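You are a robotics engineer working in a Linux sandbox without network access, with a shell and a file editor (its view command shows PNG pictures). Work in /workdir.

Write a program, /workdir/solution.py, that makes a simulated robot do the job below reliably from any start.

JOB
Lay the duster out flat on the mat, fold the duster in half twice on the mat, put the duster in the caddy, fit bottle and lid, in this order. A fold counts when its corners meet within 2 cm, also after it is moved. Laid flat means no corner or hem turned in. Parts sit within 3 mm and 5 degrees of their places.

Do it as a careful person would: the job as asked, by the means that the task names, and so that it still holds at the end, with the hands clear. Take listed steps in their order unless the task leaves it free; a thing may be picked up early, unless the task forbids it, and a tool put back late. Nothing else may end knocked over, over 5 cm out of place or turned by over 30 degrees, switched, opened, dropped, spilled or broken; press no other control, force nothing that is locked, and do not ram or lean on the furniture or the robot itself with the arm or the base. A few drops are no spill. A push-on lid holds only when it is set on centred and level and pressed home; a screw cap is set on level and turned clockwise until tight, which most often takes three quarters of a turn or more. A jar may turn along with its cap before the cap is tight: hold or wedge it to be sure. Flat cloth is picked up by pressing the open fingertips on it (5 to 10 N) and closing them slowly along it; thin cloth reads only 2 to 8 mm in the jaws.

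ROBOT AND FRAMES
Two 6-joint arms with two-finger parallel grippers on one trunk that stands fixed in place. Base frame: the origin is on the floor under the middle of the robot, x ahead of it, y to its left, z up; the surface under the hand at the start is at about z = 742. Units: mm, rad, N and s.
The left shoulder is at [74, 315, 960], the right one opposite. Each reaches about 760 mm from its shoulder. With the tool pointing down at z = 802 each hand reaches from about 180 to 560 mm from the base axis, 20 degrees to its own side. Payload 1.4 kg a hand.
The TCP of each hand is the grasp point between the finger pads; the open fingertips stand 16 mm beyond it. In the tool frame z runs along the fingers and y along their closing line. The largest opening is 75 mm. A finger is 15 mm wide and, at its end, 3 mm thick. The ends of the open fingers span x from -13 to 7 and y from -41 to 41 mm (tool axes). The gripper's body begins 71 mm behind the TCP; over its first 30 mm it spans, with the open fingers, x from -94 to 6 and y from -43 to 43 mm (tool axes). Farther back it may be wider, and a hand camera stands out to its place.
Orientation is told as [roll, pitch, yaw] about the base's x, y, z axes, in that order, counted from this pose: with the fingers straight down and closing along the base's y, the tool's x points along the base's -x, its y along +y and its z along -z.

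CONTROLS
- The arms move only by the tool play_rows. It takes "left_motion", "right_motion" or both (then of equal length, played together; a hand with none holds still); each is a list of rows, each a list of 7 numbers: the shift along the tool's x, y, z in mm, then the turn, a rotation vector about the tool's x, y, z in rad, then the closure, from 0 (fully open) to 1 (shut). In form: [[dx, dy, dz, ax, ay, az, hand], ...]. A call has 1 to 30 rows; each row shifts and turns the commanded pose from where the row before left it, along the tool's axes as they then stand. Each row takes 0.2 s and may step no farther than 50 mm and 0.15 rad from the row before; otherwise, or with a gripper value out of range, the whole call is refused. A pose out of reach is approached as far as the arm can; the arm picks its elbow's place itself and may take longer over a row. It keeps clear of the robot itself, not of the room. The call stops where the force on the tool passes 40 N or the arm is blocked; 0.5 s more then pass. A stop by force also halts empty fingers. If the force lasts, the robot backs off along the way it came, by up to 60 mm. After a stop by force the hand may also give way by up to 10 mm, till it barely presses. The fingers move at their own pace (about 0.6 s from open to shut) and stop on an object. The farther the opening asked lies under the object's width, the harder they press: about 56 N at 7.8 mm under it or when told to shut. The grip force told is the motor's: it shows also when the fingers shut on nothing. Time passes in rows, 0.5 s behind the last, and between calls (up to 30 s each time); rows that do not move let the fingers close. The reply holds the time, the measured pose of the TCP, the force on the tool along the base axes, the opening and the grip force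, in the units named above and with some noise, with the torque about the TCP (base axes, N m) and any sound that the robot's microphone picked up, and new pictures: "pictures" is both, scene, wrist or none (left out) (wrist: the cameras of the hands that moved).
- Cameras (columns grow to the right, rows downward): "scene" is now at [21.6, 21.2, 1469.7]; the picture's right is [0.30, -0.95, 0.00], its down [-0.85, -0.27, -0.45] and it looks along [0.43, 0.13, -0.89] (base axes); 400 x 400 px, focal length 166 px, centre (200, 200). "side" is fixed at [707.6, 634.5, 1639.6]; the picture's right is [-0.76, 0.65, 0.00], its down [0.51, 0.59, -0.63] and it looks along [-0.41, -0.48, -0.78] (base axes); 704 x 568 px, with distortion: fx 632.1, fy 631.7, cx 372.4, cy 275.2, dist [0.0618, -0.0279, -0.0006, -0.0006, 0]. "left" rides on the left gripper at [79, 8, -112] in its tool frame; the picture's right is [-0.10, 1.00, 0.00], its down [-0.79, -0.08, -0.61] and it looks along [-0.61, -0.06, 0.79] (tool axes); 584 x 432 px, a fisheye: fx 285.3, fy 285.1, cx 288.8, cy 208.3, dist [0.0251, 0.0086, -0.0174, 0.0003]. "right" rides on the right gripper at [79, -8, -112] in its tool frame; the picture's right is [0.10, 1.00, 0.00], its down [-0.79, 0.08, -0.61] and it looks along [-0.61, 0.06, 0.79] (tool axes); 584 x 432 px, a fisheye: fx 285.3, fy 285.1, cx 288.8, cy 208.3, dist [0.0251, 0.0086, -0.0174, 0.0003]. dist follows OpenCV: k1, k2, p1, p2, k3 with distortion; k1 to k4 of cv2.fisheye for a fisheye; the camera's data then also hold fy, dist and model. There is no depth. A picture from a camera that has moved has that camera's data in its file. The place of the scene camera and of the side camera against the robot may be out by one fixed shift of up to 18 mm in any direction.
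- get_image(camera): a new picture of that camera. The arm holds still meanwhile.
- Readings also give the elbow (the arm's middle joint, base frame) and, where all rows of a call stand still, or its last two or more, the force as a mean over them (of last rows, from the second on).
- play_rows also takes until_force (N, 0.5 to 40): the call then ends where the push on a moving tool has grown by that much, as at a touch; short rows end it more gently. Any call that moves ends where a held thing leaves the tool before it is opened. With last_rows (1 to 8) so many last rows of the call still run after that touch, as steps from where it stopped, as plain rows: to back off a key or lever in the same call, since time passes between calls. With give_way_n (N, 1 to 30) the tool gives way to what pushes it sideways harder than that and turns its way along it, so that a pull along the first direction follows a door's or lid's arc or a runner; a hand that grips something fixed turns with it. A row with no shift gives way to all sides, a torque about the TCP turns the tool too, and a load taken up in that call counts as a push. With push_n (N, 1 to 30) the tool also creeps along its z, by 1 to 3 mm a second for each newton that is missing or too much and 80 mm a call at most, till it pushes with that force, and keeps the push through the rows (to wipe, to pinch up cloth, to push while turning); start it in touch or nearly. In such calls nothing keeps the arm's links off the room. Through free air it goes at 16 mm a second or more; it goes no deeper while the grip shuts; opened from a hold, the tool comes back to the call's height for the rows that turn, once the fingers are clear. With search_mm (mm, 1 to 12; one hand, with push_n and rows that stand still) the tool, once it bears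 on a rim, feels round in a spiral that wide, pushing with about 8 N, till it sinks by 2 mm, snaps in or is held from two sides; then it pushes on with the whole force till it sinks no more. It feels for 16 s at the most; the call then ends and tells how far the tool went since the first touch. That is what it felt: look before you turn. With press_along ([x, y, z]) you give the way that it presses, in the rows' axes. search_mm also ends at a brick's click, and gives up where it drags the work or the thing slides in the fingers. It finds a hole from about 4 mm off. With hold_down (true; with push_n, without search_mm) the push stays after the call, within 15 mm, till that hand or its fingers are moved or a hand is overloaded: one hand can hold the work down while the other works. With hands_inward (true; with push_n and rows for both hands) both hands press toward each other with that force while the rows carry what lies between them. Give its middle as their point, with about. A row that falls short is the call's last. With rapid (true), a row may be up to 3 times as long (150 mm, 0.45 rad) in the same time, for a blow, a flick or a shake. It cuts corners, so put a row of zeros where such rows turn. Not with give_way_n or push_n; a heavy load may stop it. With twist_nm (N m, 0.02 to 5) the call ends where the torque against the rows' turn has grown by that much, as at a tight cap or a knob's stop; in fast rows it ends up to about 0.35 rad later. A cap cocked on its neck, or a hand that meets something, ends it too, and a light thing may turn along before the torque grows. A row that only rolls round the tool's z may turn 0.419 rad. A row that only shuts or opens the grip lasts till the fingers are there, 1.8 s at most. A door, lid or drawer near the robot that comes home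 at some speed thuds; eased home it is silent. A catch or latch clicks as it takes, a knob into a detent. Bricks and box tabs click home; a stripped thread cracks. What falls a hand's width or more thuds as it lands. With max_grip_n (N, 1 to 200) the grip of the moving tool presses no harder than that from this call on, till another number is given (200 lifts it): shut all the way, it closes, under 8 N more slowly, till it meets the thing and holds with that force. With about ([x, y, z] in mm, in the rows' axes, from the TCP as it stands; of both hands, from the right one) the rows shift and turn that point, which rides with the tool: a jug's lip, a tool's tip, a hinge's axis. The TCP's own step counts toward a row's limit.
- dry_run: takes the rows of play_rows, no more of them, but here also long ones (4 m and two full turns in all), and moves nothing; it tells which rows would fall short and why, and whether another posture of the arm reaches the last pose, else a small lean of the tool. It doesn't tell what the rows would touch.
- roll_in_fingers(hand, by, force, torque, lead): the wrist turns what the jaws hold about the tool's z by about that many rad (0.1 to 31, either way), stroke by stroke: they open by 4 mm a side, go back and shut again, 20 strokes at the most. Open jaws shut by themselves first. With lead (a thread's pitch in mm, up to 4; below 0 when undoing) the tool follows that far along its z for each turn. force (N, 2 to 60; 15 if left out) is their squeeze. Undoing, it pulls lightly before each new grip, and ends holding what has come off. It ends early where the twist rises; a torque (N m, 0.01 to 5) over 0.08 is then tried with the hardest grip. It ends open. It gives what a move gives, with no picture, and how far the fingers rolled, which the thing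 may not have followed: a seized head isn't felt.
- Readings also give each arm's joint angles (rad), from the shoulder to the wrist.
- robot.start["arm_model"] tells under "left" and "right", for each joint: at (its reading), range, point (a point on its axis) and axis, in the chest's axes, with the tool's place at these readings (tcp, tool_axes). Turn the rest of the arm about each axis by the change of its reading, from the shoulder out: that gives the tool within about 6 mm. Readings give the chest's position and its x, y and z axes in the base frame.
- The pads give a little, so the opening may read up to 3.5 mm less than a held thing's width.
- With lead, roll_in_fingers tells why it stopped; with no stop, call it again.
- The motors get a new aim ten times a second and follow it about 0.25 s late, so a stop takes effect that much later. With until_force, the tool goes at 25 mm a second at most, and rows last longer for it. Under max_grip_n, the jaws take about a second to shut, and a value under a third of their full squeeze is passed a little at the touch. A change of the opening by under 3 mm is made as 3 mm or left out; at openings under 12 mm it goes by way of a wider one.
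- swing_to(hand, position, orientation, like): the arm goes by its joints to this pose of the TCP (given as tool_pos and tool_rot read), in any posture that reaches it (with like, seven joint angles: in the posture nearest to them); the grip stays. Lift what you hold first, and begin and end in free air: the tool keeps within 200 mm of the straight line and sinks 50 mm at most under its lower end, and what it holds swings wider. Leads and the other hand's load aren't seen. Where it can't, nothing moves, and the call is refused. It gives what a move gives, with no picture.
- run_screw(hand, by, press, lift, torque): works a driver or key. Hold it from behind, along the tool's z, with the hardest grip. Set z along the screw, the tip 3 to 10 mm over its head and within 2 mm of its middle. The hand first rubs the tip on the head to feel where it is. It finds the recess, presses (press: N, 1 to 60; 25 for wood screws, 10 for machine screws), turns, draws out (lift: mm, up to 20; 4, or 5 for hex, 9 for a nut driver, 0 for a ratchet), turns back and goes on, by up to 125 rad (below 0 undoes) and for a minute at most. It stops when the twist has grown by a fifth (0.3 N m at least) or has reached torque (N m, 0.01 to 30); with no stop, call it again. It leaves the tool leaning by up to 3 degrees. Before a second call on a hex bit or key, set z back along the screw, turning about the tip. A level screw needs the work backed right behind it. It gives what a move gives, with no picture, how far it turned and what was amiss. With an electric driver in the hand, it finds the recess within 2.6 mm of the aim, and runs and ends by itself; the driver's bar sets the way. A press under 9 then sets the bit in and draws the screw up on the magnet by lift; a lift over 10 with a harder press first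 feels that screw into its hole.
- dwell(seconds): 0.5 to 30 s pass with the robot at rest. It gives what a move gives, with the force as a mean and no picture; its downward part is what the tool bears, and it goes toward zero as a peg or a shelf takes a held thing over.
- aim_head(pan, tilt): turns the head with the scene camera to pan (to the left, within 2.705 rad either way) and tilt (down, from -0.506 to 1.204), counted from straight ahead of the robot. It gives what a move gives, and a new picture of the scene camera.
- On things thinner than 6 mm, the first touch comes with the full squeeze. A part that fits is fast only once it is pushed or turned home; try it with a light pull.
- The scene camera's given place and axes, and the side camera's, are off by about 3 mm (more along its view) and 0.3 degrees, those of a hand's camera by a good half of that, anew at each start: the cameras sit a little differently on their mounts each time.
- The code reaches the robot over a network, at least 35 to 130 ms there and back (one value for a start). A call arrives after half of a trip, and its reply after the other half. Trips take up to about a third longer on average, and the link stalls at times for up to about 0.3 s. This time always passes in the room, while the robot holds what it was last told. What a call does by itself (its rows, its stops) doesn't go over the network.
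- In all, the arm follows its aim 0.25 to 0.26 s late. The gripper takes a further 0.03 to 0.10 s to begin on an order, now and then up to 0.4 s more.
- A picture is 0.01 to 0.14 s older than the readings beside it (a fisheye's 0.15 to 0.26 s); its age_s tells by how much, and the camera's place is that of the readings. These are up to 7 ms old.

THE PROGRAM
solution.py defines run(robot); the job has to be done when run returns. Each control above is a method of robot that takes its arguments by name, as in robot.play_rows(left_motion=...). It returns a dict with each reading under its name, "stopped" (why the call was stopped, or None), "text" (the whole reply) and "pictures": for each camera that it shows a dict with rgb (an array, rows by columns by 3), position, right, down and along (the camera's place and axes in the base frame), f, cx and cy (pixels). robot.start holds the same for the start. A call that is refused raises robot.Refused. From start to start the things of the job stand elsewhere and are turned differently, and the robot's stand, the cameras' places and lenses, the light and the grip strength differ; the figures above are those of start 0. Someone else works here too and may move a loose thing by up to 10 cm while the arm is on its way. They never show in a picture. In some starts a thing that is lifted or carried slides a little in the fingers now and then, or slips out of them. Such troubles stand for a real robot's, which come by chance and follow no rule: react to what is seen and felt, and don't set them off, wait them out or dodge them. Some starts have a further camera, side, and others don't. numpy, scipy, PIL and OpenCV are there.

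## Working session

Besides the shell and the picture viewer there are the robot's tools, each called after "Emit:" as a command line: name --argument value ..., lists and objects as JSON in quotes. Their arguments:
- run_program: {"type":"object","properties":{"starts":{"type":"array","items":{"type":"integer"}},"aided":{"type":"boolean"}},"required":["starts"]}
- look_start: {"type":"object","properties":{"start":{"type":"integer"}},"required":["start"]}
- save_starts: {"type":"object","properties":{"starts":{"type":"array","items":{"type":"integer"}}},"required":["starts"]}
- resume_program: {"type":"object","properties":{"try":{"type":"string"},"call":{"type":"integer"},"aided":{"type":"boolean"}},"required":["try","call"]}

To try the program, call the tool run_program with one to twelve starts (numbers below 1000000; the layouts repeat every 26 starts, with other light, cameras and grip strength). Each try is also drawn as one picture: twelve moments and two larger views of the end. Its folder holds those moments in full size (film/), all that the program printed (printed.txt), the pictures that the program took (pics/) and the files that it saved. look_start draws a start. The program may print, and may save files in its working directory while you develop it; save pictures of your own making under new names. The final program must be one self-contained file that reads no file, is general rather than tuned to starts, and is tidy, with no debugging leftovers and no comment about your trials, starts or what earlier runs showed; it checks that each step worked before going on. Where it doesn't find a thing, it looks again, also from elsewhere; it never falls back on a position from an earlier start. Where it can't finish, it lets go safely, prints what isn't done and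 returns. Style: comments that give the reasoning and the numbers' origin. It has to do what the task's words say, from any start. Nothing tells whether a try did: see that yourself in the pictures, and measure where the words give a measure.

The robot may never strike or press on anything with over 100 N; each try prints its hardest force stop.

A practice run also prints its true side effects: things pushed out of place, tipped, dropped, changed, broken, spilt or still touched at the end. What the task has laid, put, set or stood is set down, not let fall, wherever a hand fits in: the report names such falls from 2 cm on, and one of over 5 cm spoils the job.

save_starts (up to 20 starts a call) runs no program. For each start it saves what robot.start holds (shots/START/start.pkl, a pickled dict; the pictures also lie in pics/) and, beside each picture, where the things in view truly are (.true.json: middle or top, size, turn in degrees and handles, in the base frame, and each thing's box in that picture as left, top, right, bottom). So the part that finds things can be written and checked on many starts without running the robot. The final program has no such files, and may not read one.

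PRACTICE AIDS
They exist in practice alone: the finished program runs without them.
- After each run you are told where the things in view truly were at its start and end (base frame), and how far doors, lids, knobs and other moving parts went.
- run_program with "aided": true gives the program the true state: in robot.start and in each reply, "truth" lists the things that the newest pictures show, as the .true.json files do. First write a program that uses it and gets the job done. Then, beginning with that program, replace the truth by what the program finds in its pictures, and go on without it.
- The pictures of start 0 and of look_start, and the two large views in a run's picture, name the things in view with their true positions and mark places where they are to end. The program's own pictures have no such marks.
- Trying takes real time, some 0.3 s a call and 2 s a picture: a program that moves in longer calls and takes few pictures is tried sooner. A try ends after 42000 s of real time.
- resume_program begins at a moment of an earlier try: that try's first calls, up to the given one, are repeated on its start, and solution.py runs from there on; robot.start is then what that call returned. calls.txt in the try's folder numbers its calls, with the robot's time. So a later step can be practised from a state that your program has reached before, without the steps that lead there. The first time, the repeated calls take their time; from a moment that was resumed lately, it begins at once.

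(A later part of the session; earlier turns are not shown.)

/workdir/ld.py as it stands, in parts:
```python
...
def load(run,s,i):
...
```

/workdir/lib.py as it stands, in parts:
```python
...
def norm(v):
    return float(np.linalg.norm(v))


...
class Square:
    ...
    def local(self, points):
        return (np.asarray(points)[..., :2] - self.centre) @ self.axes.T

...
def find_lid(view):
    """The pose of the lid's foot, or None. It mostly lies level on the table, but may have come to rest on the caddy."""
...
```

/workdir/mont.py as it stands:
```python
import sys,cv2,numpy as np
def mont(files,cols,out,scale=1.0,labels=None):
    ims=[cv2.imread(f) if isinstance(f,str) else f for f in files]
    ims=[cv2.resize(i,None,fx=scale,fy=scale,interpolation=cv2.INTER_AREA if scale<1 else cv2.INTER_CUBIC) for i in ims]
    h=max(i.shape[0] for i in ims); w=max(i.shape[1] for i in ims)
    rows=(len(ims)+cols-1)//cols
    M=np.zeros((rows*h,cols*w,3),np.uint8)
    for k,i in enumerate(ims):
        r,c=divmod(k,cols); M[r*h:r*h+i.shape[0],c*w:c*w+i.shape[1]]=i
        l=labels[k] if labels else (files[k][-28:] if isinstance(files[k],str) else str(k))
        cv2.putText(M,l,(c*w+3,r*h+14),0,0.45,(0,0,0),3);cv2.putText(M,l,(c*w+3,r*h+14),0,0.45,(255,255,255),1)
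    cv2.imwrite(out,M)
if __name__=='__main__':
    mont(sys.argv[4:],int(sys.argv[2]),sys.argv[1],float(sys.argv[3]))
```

```bash
cd /workdir; cat src/p09_folding.py src/p11_main.py src/dev.py; cat mock.py
```

```text
# ----------------------------------------------------------------------------
# Folding the duster and putting it away
#
# A fold is draped: the duster is pinched on its middle line and lifted, so
# that its halves hang against each other, and is then laid down trailing.
# ----------------------------------------------------------------------------

FOLD_BITE = 44.0


def drape(rig, hands, end, way):
    """Lifts what the hands hold, and lays it down along `way` until the middle of the hold is at `end`."""
    stances = {hand: rig.arms[hand].stance for hand in hands}
    middle = np.mean([stance.tips[:2] for stance in stances.values()], axis=0)

    def over(place, height):
        return {hand: stance.moved(at(place - middle, 0)).raised_to(MAT_Z + height) for hand, stance in stances.items()}

    # Half of the duster less the ridge in the jaws hangs about 128 mm; the run drags it 110 mm further.
    start = end - 240 * way
    start[0] = max(start[0], 215)   # nearer than this the hands meet the robot's beam
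    rig.line((over(middle, 165), 20), still=2)
    dev_look(rig, hands, 'draped') #DEV
    if len(holding(rig)) < len(hands):
        raise Failed("the duster slipped out of the jaws")
    rig.line((over(start, 150), 25), (over(start + 70 * way, 108), 20), (over(end - 35 * way, 26), 20), (over(end, 12), 12), still=1)
    rig.settle(hands, tries=1)
    dev_look(rig, hands, 'laid') #DEV
    # The ridge that was in the jaws still stands; the rear finger tips it over forward.
    rig.grip(dict.fromkeys(hands, 26), still=1)
    dev_look(rig, hands, 'opened') #DEV
    rig.line((over(end + 42 * way, 12), 10), (over(end + 46 * way, 100), 30))


def check_fold(rig, around, way, size):
    """The folded duster's rectangle. Corners that miss each other by 2 cm make it 1 cm longer, or skew."""
    duster = survey(rig, SIDE, Square(around, rig.floor.yaw, np.array(size) / 2 + 25), 360)
    box = duster.rectangle(way)
    stray = box.outside(duster.border)
    dev_fold(rig, duster, box, stray) #DEV
    return box


def fold_once(rig, duster):
    """Both hands fold the flat duster by the middles of its side hems; the fold ends at the far side."""
    box, grips = duster.rectangle(rig.floor.axes[0]), {}
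    way = box.axes[0]
    for hand, side in SIDE.items():
        spot = Spot(box.place((0, side * box.half[1])), side * box.axes[1], duster.eye)
        choices = grips_at(rig, hand, spot, -15 * spot.out, way, FOLD_BITE)
        if not choices:
            raise Failed("the duster's hem is out of reach")
        grips[hand] = choices[0]
    for _ in range(2):
        pinch(rig, grips)
        if len(holding(rig)) == 2:
            break
        rig.line((rig.shifted(grips, -28 * UP), 12))
        let_go(rig, SIDE)
    else:
        raise Failed("the hands got no hold on the duster's hems")
    middle = rig.floor.nearest((400, box.centre[1]), (DUSTER / 4 + 25, DUSTER / 2 + 5))
    drape(rig, SIDE, middle + (DUSTER / 4 - 18) * way, way)
    return check_fold(rig, middle, way, (DUSTER / 2, DUSTER))


def fold_again(rig, strip):
    """One hand folds the strip by its middle; the fold ends at the caddy's side."""
    way = -strip.axes[1]
    middle = rig.floor.nearest(strip.place((0, -70)), DUSTER / 4 + 30)
    end = middle + (DUSTER / 4 - 18) * way
    spot = Spot(strip.place((strip.half[0], 0)), strip.axes[0], at(strip.centre, 1100))
    choices = [(grip.cost + (grip.stance.moved(at(end - strip.centre, 12)).lean(hand) or 0), hand, grip)
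               for hand in SIDE for grip in grips_at(rig, hand, spot, strip.centre - spot.tip[:2], way, FOLD_BITE)[:1]]
    if not choices:
        raise Failed("the folded duster is out of reach")
    _, hand, grip = min(choices, key=lambda choice: choice[0])
    park(rig, [OTHER[hand]])
    if not pinch(rig, {hand: grip}, force=8):
        raise Failed("the hand got no hold on the folded duster")
    drape(rig, [hand], end, way)
    return check_fold(rig, middle, strip.axes[0], (DUSTER / 2, DUSTER / 2))


def put_away(rig, packet):
    """Takes the folded duster by its last fold and trails it over the caddy's rim, which keeps its layers together."""
    locate_caddy(rig)
    hand, caddy = "right", rig.caddy
    spot = Spot(packet.place((0, -packet.half[1])), -packet.axes[1], at(packet.centre, 1100))
    choices = grips_at(rig, hand, spot, -17 * spot.out, -spot.out, FOLD_BITE, drawn=True)
    if DEV.get('edge'): choices = grips_at(rig, hand, spot, -15 * spot.out, left_of(spot.out), FOLD_BITE) #DEV
    park(rig, [OTHER[hand]])
    if not choices or not pinch(rig, {hand: choices[0]}, force=8):
        raise Failed("the hand got no hold on the folded duster")
    stance = rig.arms[hand].stance
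    way = max([*caddy.axes, *-caddy.axes], key=lambda axis: axis @ spot.out)
    yaw = stance.yaw + wrap(heading(way) - heading(spot.out))

    def over(past, z):
        return {hand: Stance(at(caddy.centre + (past - RIM_HALF) * way, z), yaw)}

    rig.line(({hand: stance.moved(at(-50 * spot.out, 140))}, 18), (over(-25, 925), 25), still=1)
    dev_look(rig, [hand], 'carried') #DEV
    if hand not in holding(rig):
        raise Failed("the duster slipped out of the jaws")
    rig.line((over(60, 880), 18), (over(130, 790), 16), (over(158, 757), 10), still=1)
    dev_look(rig, [hand], 'inside') #DEV
    rig.grip({hand: 20}, still=2)
    rig.line((over(166, 764), 8), (over(166, 860), 20))
    duster = Duster(look_at(rig, [hand], spread_over(caddy, 770), 330), caddy.centre, 150)
    box = duster.rectangle(caddy.axes[0])
    dev_fold(rig, duster, box, box.outside(duster.border)) #DEV


def run(robot):
    rig = Rig(robot)
    calibrate(rig)
    take_stock(rig)
    put_away(rig, fold_again(rig, fold_once(rig, flatten(rig))))
    for part in (Bottle, Lid):
        fit_part(rig, part)
    park(rig, SIDE)


# ---- development only ----
import pickle, os, time
DEV = dict(views=[], truth=None, t=0, calls=0, log=[], rig=None)
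def say(*a):
    s = ' '.join(np.array2string(np.asarray(x), precision=1, suppress_small=True) if isinstance(x, np.ndarray) else ('%.2f' % x if isinstance(x, float) else str(x)) for x in a)
    with open('dev.txt', 'a') as f: f.write('[%d %.0fs] %s\n' % (DEV['calls'], DEV['t'], s))
class TimeUp(BaseException): pass
class Spy:
    def __init__(s, robot): s.r = robot; s.start = robot.start; s.Refused = robot.Refused; DEV['truth'] = robot.start.get('truth')
    def __getattr__(s, n):
        f = getattr(s.r, n)
        def g(**k):
            if DEV['t'] > DEV.get('limit', 1e9): raise TimeUp()
            r = f(**k); DEV['calls'] += 1; DEV['t'] = r.get('t', DEV['t'])
            if r.get('truth'):
                old = {t['name'] + ('T' if 'top' in t else ''): t for t in DEV['truth'] or []}
                old.update({t['name'] + ('T' if 'top' in t else ''): t for t in r['truth']}); DEV['truth'] = list(old.values())
            if r.get('stopped'): say('STOPPED', r['stopped'], '|', r.get('text','')[:0])
            if 'sound' in r.get('text', '') or 'heard' in r.get('text', ''): say('SOUND', [l for l in r['text'].split('\n') if 'sound' in l or 'heard' in l])
            return r
        return g
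def truth(name, top=False):
    for t in DEV['truth'] or []:
        if t['name'] == name and ('top' in t) == top: return t
def keep(view, label=''):
    d = {k: (np.packbits(v) if k == 'covered' else v) for k, v in view.__dict__.items() if k not in ('smooth', 'share', 'rgb')}
    os.makedirs('views', exist_ok=True); n = len(DEV['views']); DEV['views'].append(0)
    cv2.imwrite('views/%03d.png' % n, view.rgb[:, :, ::-1])
    pickle.dump((d, label, DEV['truth'], DEV['calls'], DEV['rig'] and DEV['rig'].mat and DEV['rig'].mat.__dict__), open('views/%03d.pkl' % n, 'wb'))
    du = truth('duster')
    say('view', n, label, getattr(view, 'hand', ''), getattr(view, 'support', ''), *([view.surprise * [1, 1, 1, 57, 57, 57]] if hasattr(view, 'surprise') else []), *([np.array(du['own_corners']).astype(int).tolist(), du['lies_open']] if du else []))
    return view
_look = Rig.look
def _look2(self, hand, *a, **k):
    DEV['rig'] = self
    import sys
    v=_look(self, hand, *a, **k); v.hand=hand; v.width=self.arms[hand].width
    return keep(v, sys._getframe(1).f_code.co_name.replace('<listcomp>','look_at'))
Rig.look = _look2
def side_view(rig, label='side'):
    try: keep(View(rig.robot.get_image(camera='side')['pictures']['side']), label)
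    except rig.robot.Refused: pass
def _flat(o):
    if isinstance(o, Spy): return None
    if type(o).__name__ in globals() and hasattr(o, '__dict__'): return ('__obj__', type(o).__name__, _flat(o.__dict__))
    if isinstance(o, dict): return {k: _flat(v) for k, v in o.items()}
    if isinstance(o, (list, tuple)): return type(o)(_flat(v) for v in o)
    return o
def _unflat(o):
    if isinstance(o, tuple) and len(o) == 3 and isinstance(o[0], str) and o[0] == '__obj__':
        x = object.__new__(globals()[o[1]]); x.__dict__.update(_unflat(o[2])); return x
    if isinstance(o, dict): return {k: _unflat(v) for k, v in o.items()}
    if isinstance(o, (list, tuple)): return type(o)(_unflat(v) for v in o)
    return o
def save_state(obj, name):
    pickle.dump((_flat(obj), DEV['truth']), open('state_%s.pkl' % name, 'wb')); say('STATE', name)
def load_state(path, robot):
    obj, DEV['truth'] = pickle.load(open(path, 'rb')); obj = _unflat(obj); getattr(obj, 'rig', obj).robot = robot; return obj
try: DEV['var']=int(os.getcwd().split('start')[-1].split('_')[0])
except Exception: DEV['var']=0
def offset(rig):
    return at(rig.mat.centre-np.array(truth('mat',True)['top'][:2]),0)
def own(rig):
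    return np.array(truth('duster')['own_corners'])+offset(rig)
def dev_pinch(rig,grips,shifts):
    for h,g in grips.items():
        c=g.spot; d=np.linalg.norm(own(rig)[:,:2]-c.tip[:2]-shifts[h][:2],axis=1) if truth('duster') else np.zeros(1)
        say('PINCH',h,type(c).__name__,c.tip,'q',float(getattr(c,'quality',0)),'angle',float(getattr(c,'angle',0)),'own',int(d.argmin()),float(d.min()),'bite',g.bite,'draw',g.draw,'cost',float(g.cost),'yaw',int(np.degrees(wrap(g.stance.yaw))),'pitch',g.stance.pitch,'shift',shifts[h],'err',rig.arms[h].tips()-g.stance.tips-shifts[h],'F',rig.arms[h].force)
def dev_look(rig,hands,label):
    if not DEV.get('looks',1): return
    for h in hands:
        v=View(rig.robot.get_image(camera=h)['pictures'][h]); a=rig.arms[h]; a.calibration.correct(v,a.read,a.q,a.lag(),None); v.hand=h; v.width=a.width
        keep(v,label); say('  tips',h,a.tips(),'w',a.width)
    if label in ('hang','draped','carried','inside'):
        keep(View(rig.robot.get_image(camera='scene')['pictures']['scene']),label+'_scene'); side_view(rig,label+'_side')
def gaps(rig):
    c=own(rig); return np.array([np.linalg.norm(c[i]-c[j]) for i,j in ((0,1),(1,2),(2,3),(3,0),(0,2),(1,3))])
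def dev_fold(rig,duster,box,stray):
    say('FOLD size',2*box.half,'at',box.centre,'yaw',box.yaw,'stray',float(stray.min()),float(stray.max()),'spread',duster.spread,*(['gaps',gaps(rig),'top',truth('duster')['top_z'],'open',truth('duster')['lies_open']] if truth('duster') else []))
def dev_part(rig,hand,part):
    rig.look(hand,learn=False); dev_parts(rig)
def dev_parts(rig):
    if truth('caddy'):
        c=Square(truth('caddy',True)['top'],np.radians(truth('caddy',True)['yaw']+90),0)
        say('  TRUE', *[x for n in ('polish bottle','caddy lid') for x in (n,c.local(truth(n)['centre']),truth(n)['foot_top_z'],truth(n)['yaw'],truth(n)['tilt'])],'caddy',truth('caddy')['centre'],truth('caddy')['yaw'])
def dev_round(rig,duster):
    n=DEV['round']=DEV.get('round',-1)+1; k=DEV['var']+n
    DEV['style']=k%3; DEV['side']=(DEV['var']//3+n)%4==3; DEV['release']=(DEV['var']//3+k)%3
    flat=flat_corners(duster,rig.mat) is not None; du=truth('duster')
    say('ROUND',n,'spread',duster.spread,*(['true',du['lies_open'],'top',du['top_z'],'gaps',gaps(rig)] if du else []),'unseen',duster.unseen,[round(c.quality,2) for c in duster.corners[:6]],'FLAT' if flat else '', 'style',DEV['style'],DEV['side'],DEV['release'])
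    return DEV.get('stop',lambda d:False)(duster)
"""Kinematic stand-in for smoke tests: python3 mock.py START"""
import sys,os,pickle,json,glob,runpy,numpy as np,cv2
from scipy.spatial.transform import Rotation
import lib
from lib import *
class Refused(Exception): pass
class Mock:
    Refused=Refused
    def __init__(s,n):
        s.start=pickle.load(open(f'/workdir/shots/{n}/start.pkl','rb')); s.t=0; s.T={}
        for f in glob.glob(f'/workdir/shots/{n}/pics/*.true.json'):
            j=json.load(open(f)); j=j if isinstance(j,list) else [v for v in j.values() if isinstance(v,list)][0]
            for t in j: s.T[t['name']+('T' if 'top' in t else '')]=t
        s.start['truth']=list(s.T.values()); s.mat=Square(s.T['matT']['top'],0,210)
        s.pose={h:(np.array(s.start[h+'_tool_pos']),Rotation.from_euler('xyz',s.start[h+'_tool_rot']).as_matrix()@FINGERS_DOWN) for h in SIDE}
        s.w={h:75. for h in SIDE}; s.held={h:False for h in SIDE}; s.scene=s.start['pictures']['scene']; s.k=0
        c=np.array(s.T['duster']['centre'][:2]); w=s.mat.nearest((430,0),165)
        s.shapes=[c+np.array([(-60,-60),(10,-110),(60,-30),(50,70),(-10,100),(-60,40)]),
                  w+np.array([(150,-150),(150,150),(-20,60),(-150,-150)]), w+np.array([(150,-150),(150,150),(-80,150),(-150,60),(-150,-150)]),
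                  w+np.array([(150,-150),(150,150),(-150,150),(-150,-150)]), w+np.array([(0,-150),(0,150),(-150,150),(-150,-150)]),w+np.array([(0,-150),(0,0),(-150,0),(-150,-150)]),w+np.array([(0,0),(0,1),(1,0)])]
        s.poly=s.shapes[0]; s.part={}
    def reply(s,**k):
        r=dict(t=s.t,stopped=None,text='',pictures={},truth=list(s.T.values()))
        for h in SIDE:
            p,R=s.pose[h]; r[h+'_tool_pos']=p.tolist(); r[h+'_tool_rot']=Rotation.from_matrix(R@FINGERS_DOWN).as_euler('xyz').tolist(); r[h+'_width']=s.w[h]; r[h+'_force']=[0,0,0]
        if all(s.held.values()) and s.pose['left'][0][2]>1000:
            d=s.pose['left'][0]-s.pose['right'][0]; over=max(norm(d)-275,0)/2
            for h in SIDE: r[h+'_tool_pos']=(s.pose[h][0]-SIDE[h]*unit(d)*over).tolist()
        r.update(k); return r
    def play_rows(s,**k):
        for h in SIDE:
            rows=k.get(h+'_motion')
            if not rows: continue
            assert len(rows)<=30
            for r in rows:
                assert norm(r[:3])<=50 and norm(r[3:6])<=.15 and 0<=r[6]<=1,r
                p,R=s.pose[h]; s.pose[h]=p+R@r[:3],R@turn(r[3:6]); w=75*(1-r[6])
                if w<1 and s.w[h]>2 and p[2]<790: s.held[h]=True
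                if w>5 and s.held[h]:
                    s.held[h]=False
                    if not any(s.held.values()): s.k=min(s.k+1,len(s.shapes)-1); s.poly=s.shapes[s.k]
                s.w[h]=max(w,1.6*s.held[h])
                for n,hz,ww in (('polish bottle',16,31),('caddy lid',17,32)):
                    c=np.array(s.T[n]['centre'])+hz*UP
                    if w<ww and (s.part.get(h)==n or norm(c-s.pose[h][0])<14):
                        s.part[h]=n; s.w[h]=ww; s.held[h]=False; s.T[n]['centre']=(s.pose[h][0]-hz*UP).tolist()
                    elif s.part.get(h)==n: s.part[h]=None; s.T[n]['centre'][2]=742+(52 if hz==16 else 20)
            n=len(rows)
        s.t+=.2*n+.6
        if sum(s.held.values())==1 and s.k==0 and s.t>0:
            h=[h for h in SIDE if s.held[h]][0]; p=s.pose[h][0][:2]; d=unit(s.mat.centre+(0,0)-p); e=np.array([-d[1],d[0]])
            if abs(s.mat.local(p)[1])>170: s.poly=np.array([p,p+d*260+e*75,p+d*390,p+d*290-e*50])
        return s.reply()
    def render(s,pic,hand=None):
        pic=dict(pic); v=View(pic); H,W=v.rgb.shape[:2]; uv=np.stack(np.meshgrid(np.arange(W),np.arange(H)),-1)
        P=v.on_plane(uv.reshape(-1,2),742); im=np.full((H*W,3),(150,155,160),np.float32)
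        o=s.mat.outside(P); a=np.clip(.5-o/1.5,0,1)[:,None]; im=im*(1-a)+a*np.array((50,90,150))
        m=np.zeros((2000,2000),np.uint8); cv2.fillPoly(m,[np.round((s.poly+(0,400))*2).astype(np.int32)[:,::-1].copy()],1)
        P=v.on_plane(uv.reshape(-1,2),744); I=np.clip(np.round((P[:,:2]+(0,400))*2),0,1999).astype(int); im[m[I[:,0],I[:,1]]>0]=(200,180,40)
        im=im.reshape(H,W,3)
        if hand: im[behind_gripper(uv,s.w[hand])]=40
        pic['rgb']=im.astype(np.uint8); return pic
    def get_image(s,camera):
        if camera=='side': raise Refused()
        if camera=='scene': return s.reply(pictures={'scene':s.render(s.scene)})
        pic=dict(s.start['pictures'][camera]); off,M=hand_camera(camera); p,R=s.pose[camera]; A=R@M
        pic.update(position=p+R@off,right=A[:,0],down=A[:,1],along=A[:,2])
        return s.reply(pictures={camera:s.render(pic,camera)})
    def dwell(s,seconds): s.t+=seconds; return s.reply()
    def aim_head(s,pan,tilt):
        A=turn(pan*UP)@turn([0,tilt,0])@np.array([[0,0,1],[-1,0,0],[0,-1,0]]); s.scene=dict(s.scene,right=A[:,0],down=A[:,1],along=A[:,2]); s.t+=1
        return s.get_image('scene')
if __name__=='__main__':
    n=int(sys.argv[1]); d=f'/tmp/mock_start{n}'; os.system(f'rm -rf {d}; mkdir {d}'); m=Mock(n); os.chdir(d)
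    G={'__name__':'sol'}; exec(compile(open('/workdir/solution.py').read(),'/workdir/solution.py','exec'),G)
    def fake(n,hz):
        def f(view,z,**k):
            t=m.T[n]; return at(t['centre'],z), turn(np.radians(t['yaw'])*UP)
        return f
    G['Lid'].find=staticmethod(fake('caddy lid',20)); G['find_lid']=G['Lid'].find; G['Bottle'].find=staticmethod(fake('polish bottle',52))
    G['Bottle'].is_home=staticmethod(lambda *a:True); G['Lid'].is_home=staticmethod(lambda *a:True)
    G['find_caddy']=lambda v,r:G['Square'](m.T['caddyT']['top'],np.radians(m.T['caddyT']['yaw']+90),96.3)
    G['run'](m); print(n,'ended',m.t)
```

```bash
cd /workdir; cat src/p10_parts_work.py; cat e5.py
```

```text
# ----------------------------------------------------------------------------
# Handling the bottle and the lid. A part's pose is that of the middle of its foot.
# ----------------------------------------------------------------------------

class Hold:
    """How a part sits in the jaws, from its pose and the tool's at one moment."""

    def __init__(self, tool, part):
        self.offset, self.axes = tool[1].T @ (part[0] - tool[0]), tool[1].T @ part[1]

    def part(self, tool):
        return tool[0] + tool[1] @ self.offset, tool[1] @ self.axes

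    def tool(self, p, rot):
        return p - rot @ self.axes.T @ self.offset, rot @ self.axes.T


class Bottle:
    name = "bottle"
    grip_height, width, squeeze = 68.0, 32.0, 25.0     # by its body; gently, as it may be thin plastic
    radius, step = 16.0, 0.15                          # round, so any turn will do
    rim, hover, tilt, shy, dip, press = WELL_Z, 35.0, 0.24, 4.0, 5.0, 6.0
    find = staticmethod(find_bottle)

    @staticmethod
    def find_near(view, pose):
        return find_bottle(view)

    @staticmethod
    def boxes(p, rot):
        axis = rot[:, 2]
        return {"bottle": (Square(p + 52 * axis, heading(axis), (20 + 34 * norm(axis[:2]), 20)), p[2] + 18 + 88 * axis[2])}

    @staticmethod
    def seat(caddy):
        return at(well_of(caddy), FLOOR_Z), turn(caddy.yaw * UP)

    @staticmethod
    def leads(caddy):
        """The side of the foot that goes in first: toward the caddy, which leans the hand back."""
        return [-caddy.axes[0]]

    @staticmethod
    def in_hand(view, pose):
        """It may have slid in the jaws, or swung about the line that they close along."""
        (p, rot), side = pose, view.tool[1][:, 1]
        ahead, match = np.cross(side, UP), BottleMatch(view, view.cyan(), p + 40 * rot[:, 2])

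        def moved(x):
            swing = turn(x[3] * side)
            return view.tool[0] + swing @ (p - view.tool[0]) + x[0] * ahead + x[1] * side + x[2] * UP, swing @ rot

        x, value = climb(lambda x: match(moved(x)[0], moved(x)[1][:, 2]) - 0.002 * norm(x * (0, 0, 1, 60)),
                         np.zeros(4), (1.5, 1.5, 1.5, 0.02))
        say('in hand', x * (1, 1, 1, 57), value) #DEV
        return moved(x) if value > 0.45 else pose

    @staticmethod
    def caddy_under(view, pose, caddy):
        """The caddy as the picture shows it past the bottle; so bottle and well are measured alike."""
        hidden = view.covered.astype(np.uint8)
        for hull, _ in bottle_bands(view, pose[0], pose[1][:, 2]):
            cv2.fillConvexPoly(hidden, np.round(hull).astype(np.int32), 1)
        view.covered = cv2.dilate(hidden, np.ones((9, 9))) > 0
        lines = CaddyMatch(view)
        first = max((np.r_[caddy.centre + (a, b), caddy.yaw] for a in range(-8, 9) for b in range(-8, 9)), key=lines)
        place, value = climb(lambda xy: lines(np.r_[xy, caddy.yaw]), first[:2], (0.5, 0.5), 3)
        say('well', place - caddy.centre, value) #DEV
        if value < 0.12:    # a third of what its rims give
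            raise Failed("the caddy is no longer where it was")
        return Square(place, caddy.yaw, RIM_HALF)

    @staticmethod
    def is_home(view, caddy):
        """The well hides its foot, so its shoulder tells: over the well, and not as high as if it stood on the rim."""
        foot = Bottle.seat(caddy)[0]
        match = BottleMatch(view, view.cyan(), foot + 60 * UP)
        low, high = (climb(lambda xy: match(at(foot[:2] + xy, z)) - 0.01 * norm(xy), (0, 0), (3, 3), 3)
                     for z in (FLOOR_Z, WELL_Z))
        say('home', *low, *high) #DEV
        return low[1] > max(0.3, high[1]) and norm(low[0]) < 10


class Lid:
    name = "lid"
    grip_height, width, squeeze = PLATE + KNOB, 33.0, 200.0     # by the disc of its knob
    radius, step = 140.0, np.pi / 2
    rim, hover, tilt, shy, dip, press = RIM_Z, 65.0, 0.055, 8.0, 2.0, 18.0
    find = staticmethod(find_lid)

    @staticmethod
    def find_near(view, pose):
        return lid_near(view, pose, (20, 20, 2, 0.01, 0.01, 0.3))

    @staticmethod
    def boxes(p, rot):
        top = p[2] + 140 * norm(rot[:2, 2])
        return {"lid": (Square(p, heading(rot[:, 0]), LID_HALF), top + PLATE + 2), "knob": (Square(p, 0, 17), p[2] + 42)}

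    @staticmethod
    def seat(caddy):
        return at(caddy.centre, RIM_Z - LIP), turn(caddy.yaw * UP)

    @staticmethod
    def leads(caddy):
        """The corner that goes in first is at the well's side, so the lid comes down clear of the bottle."""
        return [unit(caddy.axes[0] + side * caddy.axes[1]) for side in (1, -1)]

    @staticmethod
    def in_hand(view, pose):
        lid = lid_near(view, pose, (4, 4, 3, 0.05, 0.05, 0.05)) or pose
        say('in hand', lid[0] - pose[0], 57 * turn_vector(lid[1] @ pose[1].T)) #DEV
        return lid

    @staticmethod
    def caddy_under(view, pose, caddy):
        return caddy    # the lid hides it

    @staticmethod
    def is_home(view, caddy):
        """A lip that rests on the rim lifts the lid by 8 mm, or tilts it by 2.4 degrees and lifts it by 4."""
        foot = Lid.seat(caddy)[0]
        lid = lid_near(view, Lid.seat(caddy), (20, 20, 6, 0.04, 0.04, 0.3))
        say('home', *((lid[0] - foot, 57 * lid[1][:2, 2]) if lid else ())) #DEV
        return lid is not None and norm((lid[0] - foot)[:2]) < 20 and abs(lid[0][2] - foot[2]) < 3.5 and norm(lid[1][:2, 2]) < 0.02


def search(rig, name, finder, places):
    """Looks at one place after another, each with the nearer hand, until the finder finds the thing."""
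    views = []
    for place in places:
        hand = "left" if place.centre[1] > 0 else "right"
        park(rig, [OTHER[hand]])
        try:
            views += look_at(rig, [hand], spread_over(place, 770), 220 + 1.2 * place.half.max(), unlike=views[-2:])
        except Knocked:
            raise
        except Failed:
            continue
        found = finder(views[-1], place)
        if found is not None:
            return found
    raise Failed("the %s was not found" % name)


def table_places(rig, side):
    """Regions that cover the table within reach, those on one side of the mat first."""
    beside = [(-10, 370), (150, 330), (60, 500), (-80, 300)]
    places = [(x, side * y) for x, y in beside] + [(0, 100), (0, -100)] + [(x, -side * y) for x, y in beside]
    return [Square(rig.mat.place(place), rig.mat.yaw, 160) for place in places]


def note_caddy(rig, caddy):
    rig.caddy = caddy
    rig.room["caddy"] = Square(caddy.centre, caddy.yaw, RIM_HALF + 3), RIM_Z + 2
    rig.room["well"] = Square(well_of(caddy), caddy.yaw, 21), WELL_Z + 2


def locate_caddy(rig):
    """First where it was last seen, then anywhere on the table."""
    known = rig.caddy
    places = [Square(known.centre, 0, 130)] * 2 if known else []
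    note_caddy(rig, search(rig, "caddy", lambda view, place: find_caddy(view, place, known), places + table_places(rig, -1)))


def locate(rig, part):
    """The part's pose: first where it was last seen or let go of, then anywhere on the table."""
    last = rig.room.get(part.name)
    places = [Square(last[0].centre, 0, part.radius + more) for more in (50, 130)] if last else []
    side = 1 if last is None or last[0].centre[1] > 0 else -1
    p, rot = search(rig, part.name, lambda view, _: part.find(view), places + table_places(rig, side))
    if stands(p, rot):
        p[2] = MAT_Z if rig.mat.outside(p) < 0 else TABLE_Z
    rig.room.update(part.boxes(p, rot))
    return p, rot


def stands(p, rot):
    return p[2] < MAT_Z + 6 and rot[2, 2] > 0.99


def take_stock(rig):
    """Finds the things round the mat, so that hands and duster keep off them."""
    locate(rig, Lid)
    bottle = rig.mat.local(locate(rig, Bottle)[0])
    locate_caddy(rig)
    del rig.room["things"]
    mat = rig.mat
    rig.room.update(leaflet_boxes(mat, max(MAT_HALF, bottle[0] + 16)))
    # The lid may lie partly on the mat, and the duster could sweep the bottle over.
    left = np.clip(min(mat.local(rig.room["lid"][0].corners())[:, 1].min() - 8, bottle[1] - 45), DUSTER / 2, MAT_HALF)
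    rig.floor = Square(mat.place((0, (left - MAT_HALF) / 2)), mat.yaw, (MAT_HALF, (left + MAT_HALF) / 2))


def backed(pose, distance):
    return pose[0] - distance * pose[1][:, 2], pose[1]


class Transfer:
    """One hand's way of taking a part from one pose to another; `grasp` is None if there is none."""

    def __init__(self, rig, hand, part, source, target):
        self.rig, self.hand, self.part, self.source = rig, hand, part, source
        self.own = {name: rig.room.pop(name) for name in part.boxes(*source) if name in rig.room}
        self.height = self.clear_height(source[0], target[0])
        self.grasp, self.target = self.plan(target)
        rig.room.update(self.own)
        self.hold = None

    def clear_height(self, a, b):
        """It is carried low, but over whatever stands in its way."""
        way = np.linspace(a, b, 40)
        tops = [top for name, (box, top) in self.rig.room.items()
                if "leaflet" not in name and box.distance(way).min() < self.part.radius + 15]
        return max([MAT_Z] + tops) + 18 + 0.06 * self.part.radius

    def grasps(self):
        """Poses of the tool at the part, those with the least forward swing first."""
        p, rot = self.source
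        axis = rot[:, 2]
        point = p + self.part.grip_height * axis
        if axis[2] < 0.5:   # a bottle on its side; the fingertips stay clear of the table
            return [(point + 4 * UP, facing(heading(axis) + back, pitch))
                    for pitch in sorted(np.arange(-0.8, 0.81, 0.1), key=abs) for back in (0, np.pi)]
        lean, home = turn(np.cross(UP, axis)), bearing(self.hand, p)
        return [(point, lean @ facing(home + yaw, pitch))
                for pitch in np.arange(0, 1.3, 0.05) for yaw in sorted(np.arange(-0.9, 0.91, 0.15), key=abs)]

    def workable(self, pose, rise):
        return all(reaches(self.hand, *other, spare=22) for other in (pose, (pose[0] + rise * UP, pose[1]), backed(pose, 80))) \
            and self.rig.room_gap(balls(self.hand, inverse(self.hand, *pose)[0])) > 0

    def plan(self, target):
        """The first grasp with which the hand can also set the part at the target, turned in one of the ways it fits."""
        def twist(pose):
            return abs(wrap(heading(pose[1][:, 1]) - np.pi / 2 - bearing(self.hand, pose[0])))

        rise = max(self.height, self.part.rim + 35) - target[0][2]
        for grasp in self.grasps():
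            if self.workable(grasp, max(self.height - self.source[0][2], 20)):
                hold = Hold(grasp, self.source)
                ends = [hold.tool(target[0], turn(angle * UP) @ target[1]) for angle in np.arange(0, 6.28, self.part.step)]
                for end in sorted(ends, key=twist):
                    if (twist(end) < 0.9 or self.source[1][2, 2] < 0.5) and self.workable(end, rise):
                        return grasp, hold.part(end)
        return None, None

    def carry(self, *legs, still=0):
        """Each leg is the part's place and axes, the mm to a row, and maybe a force that it bears with."""
        arm = self.rig.arms[self.hand]
        (p, rot), commands = self.hold.part(arm.goal), []
        for to_p, to_rot, step, *force in legs:
            spin = turn_vector(to_rot @ rot.T)
            count = int(np.ceil(max(norm(to_p - p) / step, norm(spin) / np.clip(step / 100, 0.03, 0.1), 1)))
            for share in np.arange(1, count + 1) / count:
                pose = self.hold.tool(p + share * (to_p - p), turn(share * spin) @ rot)
                commands.append((arm.pushing(pose, sum(force, np.zeros(3)), self.hold.offset), arm.closure))
            p, rot = to_p, to_rot
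        try:
            self.rig.play({self.hand: commands}, still)
        finally:
            lost = arm.width < self.part.width - 12
            if lost:
                self.rig.room.update(self.part.boxes(at(self.hold.part(arm.pose())[0], MAT_Z), np.eye(3)))
                self.hold = None
        if lost:
            raise Failed("the %s slipped out of the jaws" % self.part.name)

    def pick(self):
        """Someone may have moved the part while the arm was on its way, so the hand looks again from close by."""
        rig, hand, part, arm = self.rig, self.hand, self.part, self.rig.arms[self.hand]
        park(rig, [OTHER[hand]])
        arm.closure, arm.grip = 0.0, None
        rig.swing({hand: backed(self.grasp, 80)}, still=3)
        seen = part.find_near(rig.look(hand), self.source)
        if seen is None or norm((seen[0] - self.source[0])[:2]) > 20 or seen[1][:, 2] @ self.source[1][:, 2] < 0.95:
            raise Failed("the %s is no longer where it was" % part.name)
        shift = at(seen[0] - self.source[0], 0)
        grasp, self.source = (self.grasp[0] + shift, self.grasp[1]), (self.source[0] + shift, seen[1])
        rig.follow({hand: [backed(grasp, distance) for distance in (60, 40, 22, 10, 0)]}, still=1)
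        rig.settle([hand], within=1.0, tries=2)
        rig.grip({hand: part.width + 10})
        rig.grip({hand: 0}, still=1, max_grip_n=part.squeeze)
        say('picked', part.name, hand, shift, arm.width, 'pitch', float(np.arccos(-grasp[1][2, 2]))) #DEV
        if abs(arm.width - part.width) > 10:
            self.release()
            raise Failed("the jaws missed the %s" % part.name)
        self.hold = Hold(arm.pose(), self.source)
        for name in self.own:
            del rig.room[name]

    def bring(self, p, rot, low):
        """Up, across and down to this height over a place; there a picture shows how the part now sits in the jaws."""
        here, axes = self.hold.part(self.rig.arms[self.hand].goal)
        height = max(self.clear_height(here, p), here[2] + 15 * (self.source[0][2] > MAT_Z + 6), low)
        self.carry((at(here, height), axes, 18), (at(p, height), rot, 35), (at(p, low), rot, 18), still=2)
        view = self.rig.look(self.hand, learn=False)
        self.hold = Hold(view.tool, self.part.in_hand(view, self.hold.part(view.tool)))
        return view

    def release(self):
        rig, hand = self.rig, self.hand
        rig.grip({hand: self.part.width + 8}, still=1, max_grip_n=200)
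        self.hold = None
        rig.grip({hand: self.part.width + 28})
        rig.follow({hand: [backed(rig.arms[hand].goal, distance) for distance in (10, 25, 50, 80)]}, still=2)

    def set_down(self, p, rot):
        self.bring(p, rot, p[2] + 18)
        self.carry((p + 8 * UP, rot, 6), still=1)
        self.rig.settle([self.hand], tries=1)
        self.carry((p - 4 * UP, rot, 3), still=1)    # the soft arm takes up the 4 mm
        self.rig.room.update(self.part.boxes(p, rot))
        self.release()

    def fit(self):
        """Fits the part, and tells whether it sits in its place.

        The arm is good to 3 mm and the gap is about 1 mm. So the part goes in tilted and short of
        its place, slides 8 mm (about 1 N on the soft wrist) against the wall at its low side, and is righted."""
        rig, hand, part, arm = self.rig, self.hand, self.part, self.rig.arms[self.hand]
        rot = self.target[1]
        for attempt in range(3):
            view = self.bring(part.seat(rig.caddy)[0], rot, part.rim + part.hover)
            note_caddy(rig, part.caddy_under(view, self.hold.part(view.tool), rig.caddy))
            p, leads = part.seat(rig.caddy)[0], part.leads(rig.caddy)
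            lead = at(leads[np.random.default_rng().integers(len(leads))], 0)
            tilted, mouth = turn(part.tilt * np.cross(UP, lead)) @ rot, at(p, part.rim)
            short, low = mouth - part.shy * lead, -part.dip * UP
            self.carry((short + 14 * UP, tilted, 15), still=1)
            rig.settle([hand], within=1.0, tries=2)
            say('over', self.hold.part(arm.pose())[0] - short) #DEV
            self.carry((short + low, tilted, 3), still=1) #DEV
            say('dipped', self.hold.part(arm.pose())[0] - short) #DEV
            self.carry((short + low, tilted, 3), (mouth + 8 * lead + low - UP, tilted, 2),
                       (mouth + 6 * lead + low - 4 * UP, rot, 2), (mouth - 18 * UP, rot, 3), still=2)
            say('eased', self.hold.part(arm.pose())[0] - mouth, arm.force) #DEV
            if self.hold.part(arm.pose())[0][2] > part.rim - 5:
                dev_part(rig, hand, part) #DEV
                continue
            self.carry((p, rot, 6), (p, rot, 6, -part.press / 2 * UP), (p, rot, 6, -part.press * UP), still=2)
            say('pressed', self.hold.part(arm.pose())[0] - p, arm.force, arm.width) #DEV
            self.carry((p, rot, 6), still=1)
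            dev_part(rig, hand, part) #DEV
            # The light caddy may have given way a little.
            note_caddy(rig, Square(rig.caddy.centre + (self.hold.part(arm.pose())[0] - p)[:2], rig.caddy.yaw, RIM_HALF))
            rig.room.update(part.boxes(*part.seat(rig.caddy)))
            self.release()
            return part.is_home(rig.look(hand), rig.caddy) or is_fitted(rig, part)
        self.set_down(*self.source)
        return False


def is_fitted(rig, part):
    views = look_at(rig, ["right"], spread_over(Square(part.seat(rig.caddy)[0], 0, part.radius + 20), 800), 300)
    return part.is_home(views[0], rig.caddy)


def staging(rig, part, pose):
    """A hand's way of standing the part on the mat, at a place from which the right one can fit it."""
    seat = part.seat(rig.caddy)
    places = [rig.floor.nearest((x, y), min(part.radius, LID_HALF) + 15) for x in range(300, 601, 50) for y in range(-100, 151, 50)]
    others = [box for name, (box, _) in rig.room.items() if name not in part.boxes(*pose)]
    for place in sorted({tuple(np.round(p)) for p in places}, key=lambda p: norm(np.subtract(p, (380, 0))))[:12]:
        if min(box.distance(place) for box in others) > part.radius + 10:
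            for hand in SIDE:
                transfer = Transfer(rig, hand, part, pose, (at(place, MAT_Z), seat[1]))
                if transfer.grasp is not None and Transfer(rig, "right", part, transfer.target, seat).grasp is not None:
                    return transfer
    raise Failed("the %s is out of reach" % part.name)


def fit_part(rig, part):
    """Only the left hand reaches the part and only the right one the caddy, so it goes by way of the mat."""
    for _ in range(10):
        transfer = None
        try:
            pose = locate(rig, part)
            if stands(*pose) and Transfer(rig, "right", part, pose, part.seat(rig.caddy)).grasp is not None:
                locate_caddy(rig)
                transfer = Transfer(rig, "right", part, pose, part.seat(rig.caddy))
            if transfer is None or transfer.grasp is None:
                transfer = staging(rig, part, pose)
                transfer.pick()
                transfer.set_down(*transfer.target)
            else:
                transfer.pick()
                if transfer.fit():
                    return
        except Failed as failure:
            print("while fitting the %s: %s" % (part.name, failure))
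            say('FAILED', failure) #DEV
            if transfer is not None and transfer.hold is not None:
                put_back(transfer)
            retreat(rig)
    raise Failed("the %s is not fitted" % part.name)


def put_back(transfer):
    try:
        transfer.set_down(*transfer.source)
    except Failed as failure:
        print("while putting the %s back: %s" % (transfer.part.name, failure))
def run(robot):
    robot=Spy(robot); rig=Rig(robot); calibrate(rig); DEV['rig']=rig
    caddy=take_stock(rig); off=offset(rig)
    say('stock', caddy.centre-truth('caddy',True)['top'][:2]-off[:2], rig.room['lid'][0].centre-truth('caddy lid')['centre'][:2]-off[:2], rig.room['bottle'][0].centre-truth('polish bottle')['centre'][:2]-off[:2], 'floor', rig.floor.half)
    try:
        d=survey(rig,SIDE,work_square(rig)); DEV['style']=DEV['var']%3; best=None
        gs=[(c.quality*np.exp(-.25*g.cost),g) for c in d.corners[:5] for g in spot_grips(rig,'right',c,DEV['style'])[:1]]
        park(rig,['left'])
        for _,g in sorted(gs,key=lambda x:-x[0])[:3]:
            if take_hold(rig,{'right':g},DEV['style']): break
        S=lambda xy,z:{'right':Stance(at(xy,z),bearing('right',xy))}
        p=np.array([caddy.centre[0]-40,caddy.centre[1]-260]); m=work_square(rig).centre
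        rig.line((S(m,1000),45),(S(m,1220),45),(S((400,-300),1220),45),(S(p,1200),45),(S(p,900),45)); rig.grip({'right':50},still=2); park(rig,SIDE)
        keep(scene_view(rig,np.array([400,-100.])),'scene')
    except Failed as e: say('FAILED heap',e); retreat(rig)
    for part in (Bottle,Lid):
        try: caddy=fit_part(rig,part,caddy); say('DONE',part.name)
        except Failed as e: say('GAVE UP',e)
        dev_parts(rig)
    park(rig,SIDE)
```

```bash
cd /workdir; cat t22.py; cat ld.py; cat rv.py; ls runs; ls runs/* | head -40
```

```text
from ld import *
import time,glob,sys
# finders on the look_at / pick views of a run
for s in (0,2,11,12,15):
    n=len(glob.glob(f'runs/010_start{s}/views/*.png')); out=[]
    for i in range(20,min(n,48)):
        v=load('010',s,i)
        if not hasattr(v,'covered') or v.label not in('look_at','pick'): continue
        t=time.time(); b=find_bottle(v); l=find_lid(v); T=v.truth
        c0=Square(np.array(T['caddyT']['top'])+v.off,np.radians(T['caddyT']['yaw']+90),96.3); c=find_caddy(v,Square(c0.centre,0,130),c0) if norm(v.p[:2]-c0.centre)<250 else 0
        f=lambda a:np.round(a,1).tolist()
        print(s,i,v.label,'B',b and (f(b[0]+52*b[1][:,2]-v.off-T['polish bottle']['centre']),round(b[1][2,2]),T['polish bottle']['tilt']),'L',l and (f(l[0]+20*l[1][:,2]-v.off-T['caddy lid']['centre']),f(57*norm(l[1][:2,2])),T['caddy lid']['tilt']),'C',c and f(c.centre-c0.centre),'%.1f'%(time.time()-t)) if b or l or c is not 0 else 0
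import pickle,glob,cv2,numpy as np
from lib import *
from mont import mont
def load(run,s,i):
    d=glob.glob(f'runs/{run}_start{s}')[0]
    if i<0: i+=len(glob.glob(d+'/views/*.png'))
    im=cv2.imread(f'{d}/views/{i:03d}.png')
    if im is None: return None
    dd,label,tr,calls,mat=pickle.load(open(f'{d}/views/{i:03d}.pkl','rb'))
    v=object.__new__(View); v.__dict__.update(dd); v.rgb=im[:,:,::-1].copy()
    v.smooth=cv2.GaussianBlur(v.rgb.astype(np.float32),(0,0),0.7); v.share=v.smooth/(v.smooth.sum(2,keepdims=True)+20)
    if hasattr(v,'covered'): v.covered=np.unpackbits(v.covered).reshape(v.rgb.shape[:2])>0
    v.label=label; v.mat=Square(mat['centre'],mat['yaw'],mat['half']) if mat else None; v.truth={}
    for t in tr or []: v.truth[t['name']+('T' if 'top' in t else '')]=t
    if 'matT' in v.truth and mat:
        v.off=at(v.mat.centre-np.array(v.truth['matT']['top'][:2]),0); v.C=np.array(v.truth['duster']['own_corners'])+v.off
    return v
def ortho(v,c,half=200,res=1.0,z=744):
    g=np.arange(half,-half,-res); X,Y=np.meshgrid(c[0]+g,c[1]+g,indexing='ij')
    uv=v.project(np.c_[X.ravel(),Y.ravel(),np.full(X.size,z)]).reshape(*X.shape,2).astype(np.float32)
    return cv2.remap(v.rgb[:,:,::-1].copy(),uv[...,0],uv[...,1],cv2.INTER_CUBIC), lambda p:(int(round((c[1]+half-p[1])/res)),int(round((c[0]+half-p[0])/res)))
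def shown(v,half=200,res=1.0,c=None):
    im,px=ortho(v,np.array(v.truth['duster']['centre'])[:2]+v.off[:2] if c is None else c,half,res)
    im=cv2.convertScaleAbs(im,alpha=min(2.5,200/np.percentile(im[...,2],97)))
    if hasattr(v,'C'):
      for k,p in enumerate(v.C):
        q=v.on_plane(v.project(p),744)[0]; cv2.circle(im,px(q),int(7/res),(0,0,255) if p[2]<752 else (255,0,255),1)
    return im,px
def cover(v):
    if not hasattr(v,'covered'):
        uv=np.stack(np.meshgrid(np.arange(584),np.arange(432)),-1); v.covered=behind_gripper(uv,v.width)
    return v
import sys,re
from ld import *
# rv.py run starts : top-down of the last survey before each ROUND line (+ final)
run=sys.argv[1]; ims=[];labs=[]; cols=int(sys.argv[3]) if len(sys.argv)>3 else 8
for s in sys.argv[2].split(','):
    last=None; row=[]; note=''
    for l in open(f'runs/{run}_start{s}/dev.txt'):
        m=re.search(r'view (\d+) look_at',l)
        if m: last=int(m[1])
        m=re.search(r'(grips|second) (left|right) .* own (\d) (\S+)',l)
        if m and row: row[-1][1]+=' %s%s%s'%(m[2][0].upper() if m[1]=='grips' else m[2][0],m[3],'' if float(m[4])<8 else '~')
        m=re.search(r'held .* \[(\S+), (\S+)\]',l)
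        if m and row: row[-1][1]+=':'+''.join('+' if .9<float(w)<20 else '-' for w in (m[1],m[2]))
        if 'ROUND' in l: row.append([last,f's{s}'])
    row.append([last,'end'])
    for i,lab in (row+[[None,'']]*cols)[:cols]:
        if i is None: ims.append(np.zeros((10,10,3),np.uint8)); labs.append(''); continue
        v=load(run,s,i); im,px=shown(v,240,2.0,v.mat.centre)
        for k,p in enumerate(v.C): cv2.putText(im,str(k),px(v.on_plane(v.project(p),744)[0]+(5,-8,0)),0,.45,(0,0,200),1)
        ims.append(im); labs.append(lab)
mont(ims,cols,'v/a.png',1.0,labs)
003_start0
004_start0
004_start11
004_start14
005_start3
005_start5
005_start8
006_start3
007_start3
008_start0
008_start1
008_start10
008_start11
008_start2
008_start3
008_start4
008_start5
008_start6
008_start7
008_start8
008_start9
009_start0
009_start1
009_start10
009_start11
009_start2
009_start3
009_start4
009_start5
009_start6
009_start7
009_start8
009_start9
010_start0
010_start1
010_start11
010_start12
010_start13
010_start15
010_start2
010_start21
010_start22
010_start5
010_start8
010_start9
runs/003_start0:
calls.txt
film.png
printed.txt
solution.py

runs/004_start0:
calls.txt
film.png
log.pkl
printed.txt
solution.py

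runs/004_start11:
calls.txt
film.png
log.pkl
printed.txt
solution.py

runs/004_start14:
calls.txt
film.png
log.pkl
printed.txt
solution.py

runs/005_start3:
calls.txt
film.png
printed.txt
solution.py

runs/005_start5:
calls.txt
film.png
printed.txt
solution.py

runs/005_start8:
```

```bash
cd /workdir; cat > t23.py <<'E'
from ld import *
import time,glob,sys,json
for n in range(26):
    T={}
    for f in glob.glob(f'/workdir/shots/{n}/pics/*.true.json'):
        j=json.load(open(f)); j=j if isinstance(j,list) else [v for v in j.values() if isinstance(v,list)][0]
        for t in j: T[t['name']+('T' if 'top' in t else '')]=t
    m=np.array(T['matT']['top'][:2]); print(n,m,T['matT']['yaw'],'lid',np.array(T['caddy lid']['centre'][:2])-m,'bottle',np.array(T['polish bottle']['centre'][:2])-m,'duster',np.array(T['duster']['centre'][:2])-m)
for s in (0,2,11,12,15):
    n=len(glob.glob(f'runs/010_start{s}/views/*.png')); out=[]
    for i in range(6,min(n,48)):
        v=load('010',s,i)
        if not hasattr(v,'covered') or v.label not in('look_at','pick'): continue
        l=find_lid(v); T=v.truth
        if l and norm(l[0]-v.off-T['caddy lid']['centre'])>40: print(s,i,v.mat.local(l[0]).round(),l[0][2].round(),round(57*norm(l[1][:2,2])),round(norm(l[0]-v.p)))
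E
python3 t23.py
```

```text
0 [380. 100.] -90.0 lid [-98. 357.] bottle [154. 266.] duster [87. 21.]
1 [480. 100.] -90.0 lid [-60. 431.] bottle [ 74. 247.] duster [45. 11.]
2 [480. 100.] -90.0 lid [-83. 416.] bottle [ 73. 357.] duster [62. -9.]
3 [380. -50.] -90.0 lid [-55. 374.] bottle [180. 293.] duster [ 6. 19.]
4 [430.   0.] -90.0 lid [-71. 375.] bottle [116. 307.] duster [100. -29.]
5 [380. 150.] -90.0 lid [-73. 268.] bottle [-90. 452.] duster [ 25. -54.]
6 [480.  50.] -90.0 lid [ 37. 449.] bottle [ 27. 271.] duster [-13. -18.]
7 [380. 100.] -90.0 lid [-44. 350.] bottle [203. 299.] duster [ 19. -23.]
8 [430.  50.] -90.0 lid [ -7. 381.] bottle [276. 252.] duster [78. 66.]
9 [530. 150.] -90.0 lid [-85. 317.] bottle [178. 273.] duster [68. 19.]
10 [480. 100.] -90.0 lid [-62. 480.] bottle [ 84. 394.] duster [-33.   4.]
11 [530. 100.] -90.0 lid [-38. 343.] bottle [224. 293.] duster [50.  9.]
12 [480. 150.] -90.0 lid [-59. 408.] bottle [256. 267.] duster [-6. -9.]
13 [480.   0.] -90.0 lid [-73. 299.] bottle [132. 278.] duster [  8. -54.]
14 [430.   0.] -90.0 lid [-42. 395.] bottle [116. 336.] duster [41. 20.]
15 [480. 100.] -90.0 lid [-19. 391.] bottle [ -8. 234.] duster [-23. -10.]
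16 [480.   0.] -90.0 lid [ -7. 371.] bottle [155. 290.] duster [-7.  5.]
17 [480. 100.] -90.0 lid [-42. 406.] bottle [144. 283.] duster [-46. -16.]
18 [480.   0.] -90.0 lid [  7. 455.] bottle [ 56. 274.] duster [ 55. -40.]
19 [380. -50.] -90.0 lid [ 32. 425.] bottle [  5. 241.] duster [ 12. -25.]
20 [430. 100.] -90.0 lid [-96. 309.] bottle [ 75. 357.] duster [ 49. -42.]
21 [430. 150.] -90.0 lid [-47. 312.] bottle [181. 412.] duster [ 44. -26.]
22 [430. -50.] -90.0 lid [-56. 314.] bottle [275. 291.] duster [23. -2.]
23 [480.  50.] -90.0 lid [-81. 404.] bottle [110. 320.] duster [-28.   6.]
24 [480.  50.] -90.0 lid [  2. 424.] bottle [ 13. 259.] duster [-33.   6.]
25 [380.   0.] -90.0 lid [-25. 411.] bottle [183. 372.] duster [-26.  34.]
2 6 [288.  35.] 801.0 15 609
2 13 [307.  36.] 790.0 1 525
2 31 [343. -57.] 748.0 15 641
2 41 [343. -57.] 748.0 15 640
11 6 [286. -13.] 788.0 6 618
11 13 [286. -17.] 791.0 2 545
11 27 [294. -16.] 780.0 8 669
11 39 [294. -17.] 780.0 8 668
12 24 [ 303. -183.] 785.0 6 504
12 38 [303. -91.] 785.0 4 606
15 6 [ 330. -100.] 772.0 12 618
15 14 [321. -89.] 775.0 15 647
15 15 [433. -98.] 755.0 20 664
15 25 [321. -89.] 775.0 14 648
15 36 [321. -89.] 775.0 14 650
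15 45 [297. -98.] 805.0 15 422
15 46 [327. -96.] 776.0 10 578
15 47 [ 395. -182.] 742.0 1 681
```

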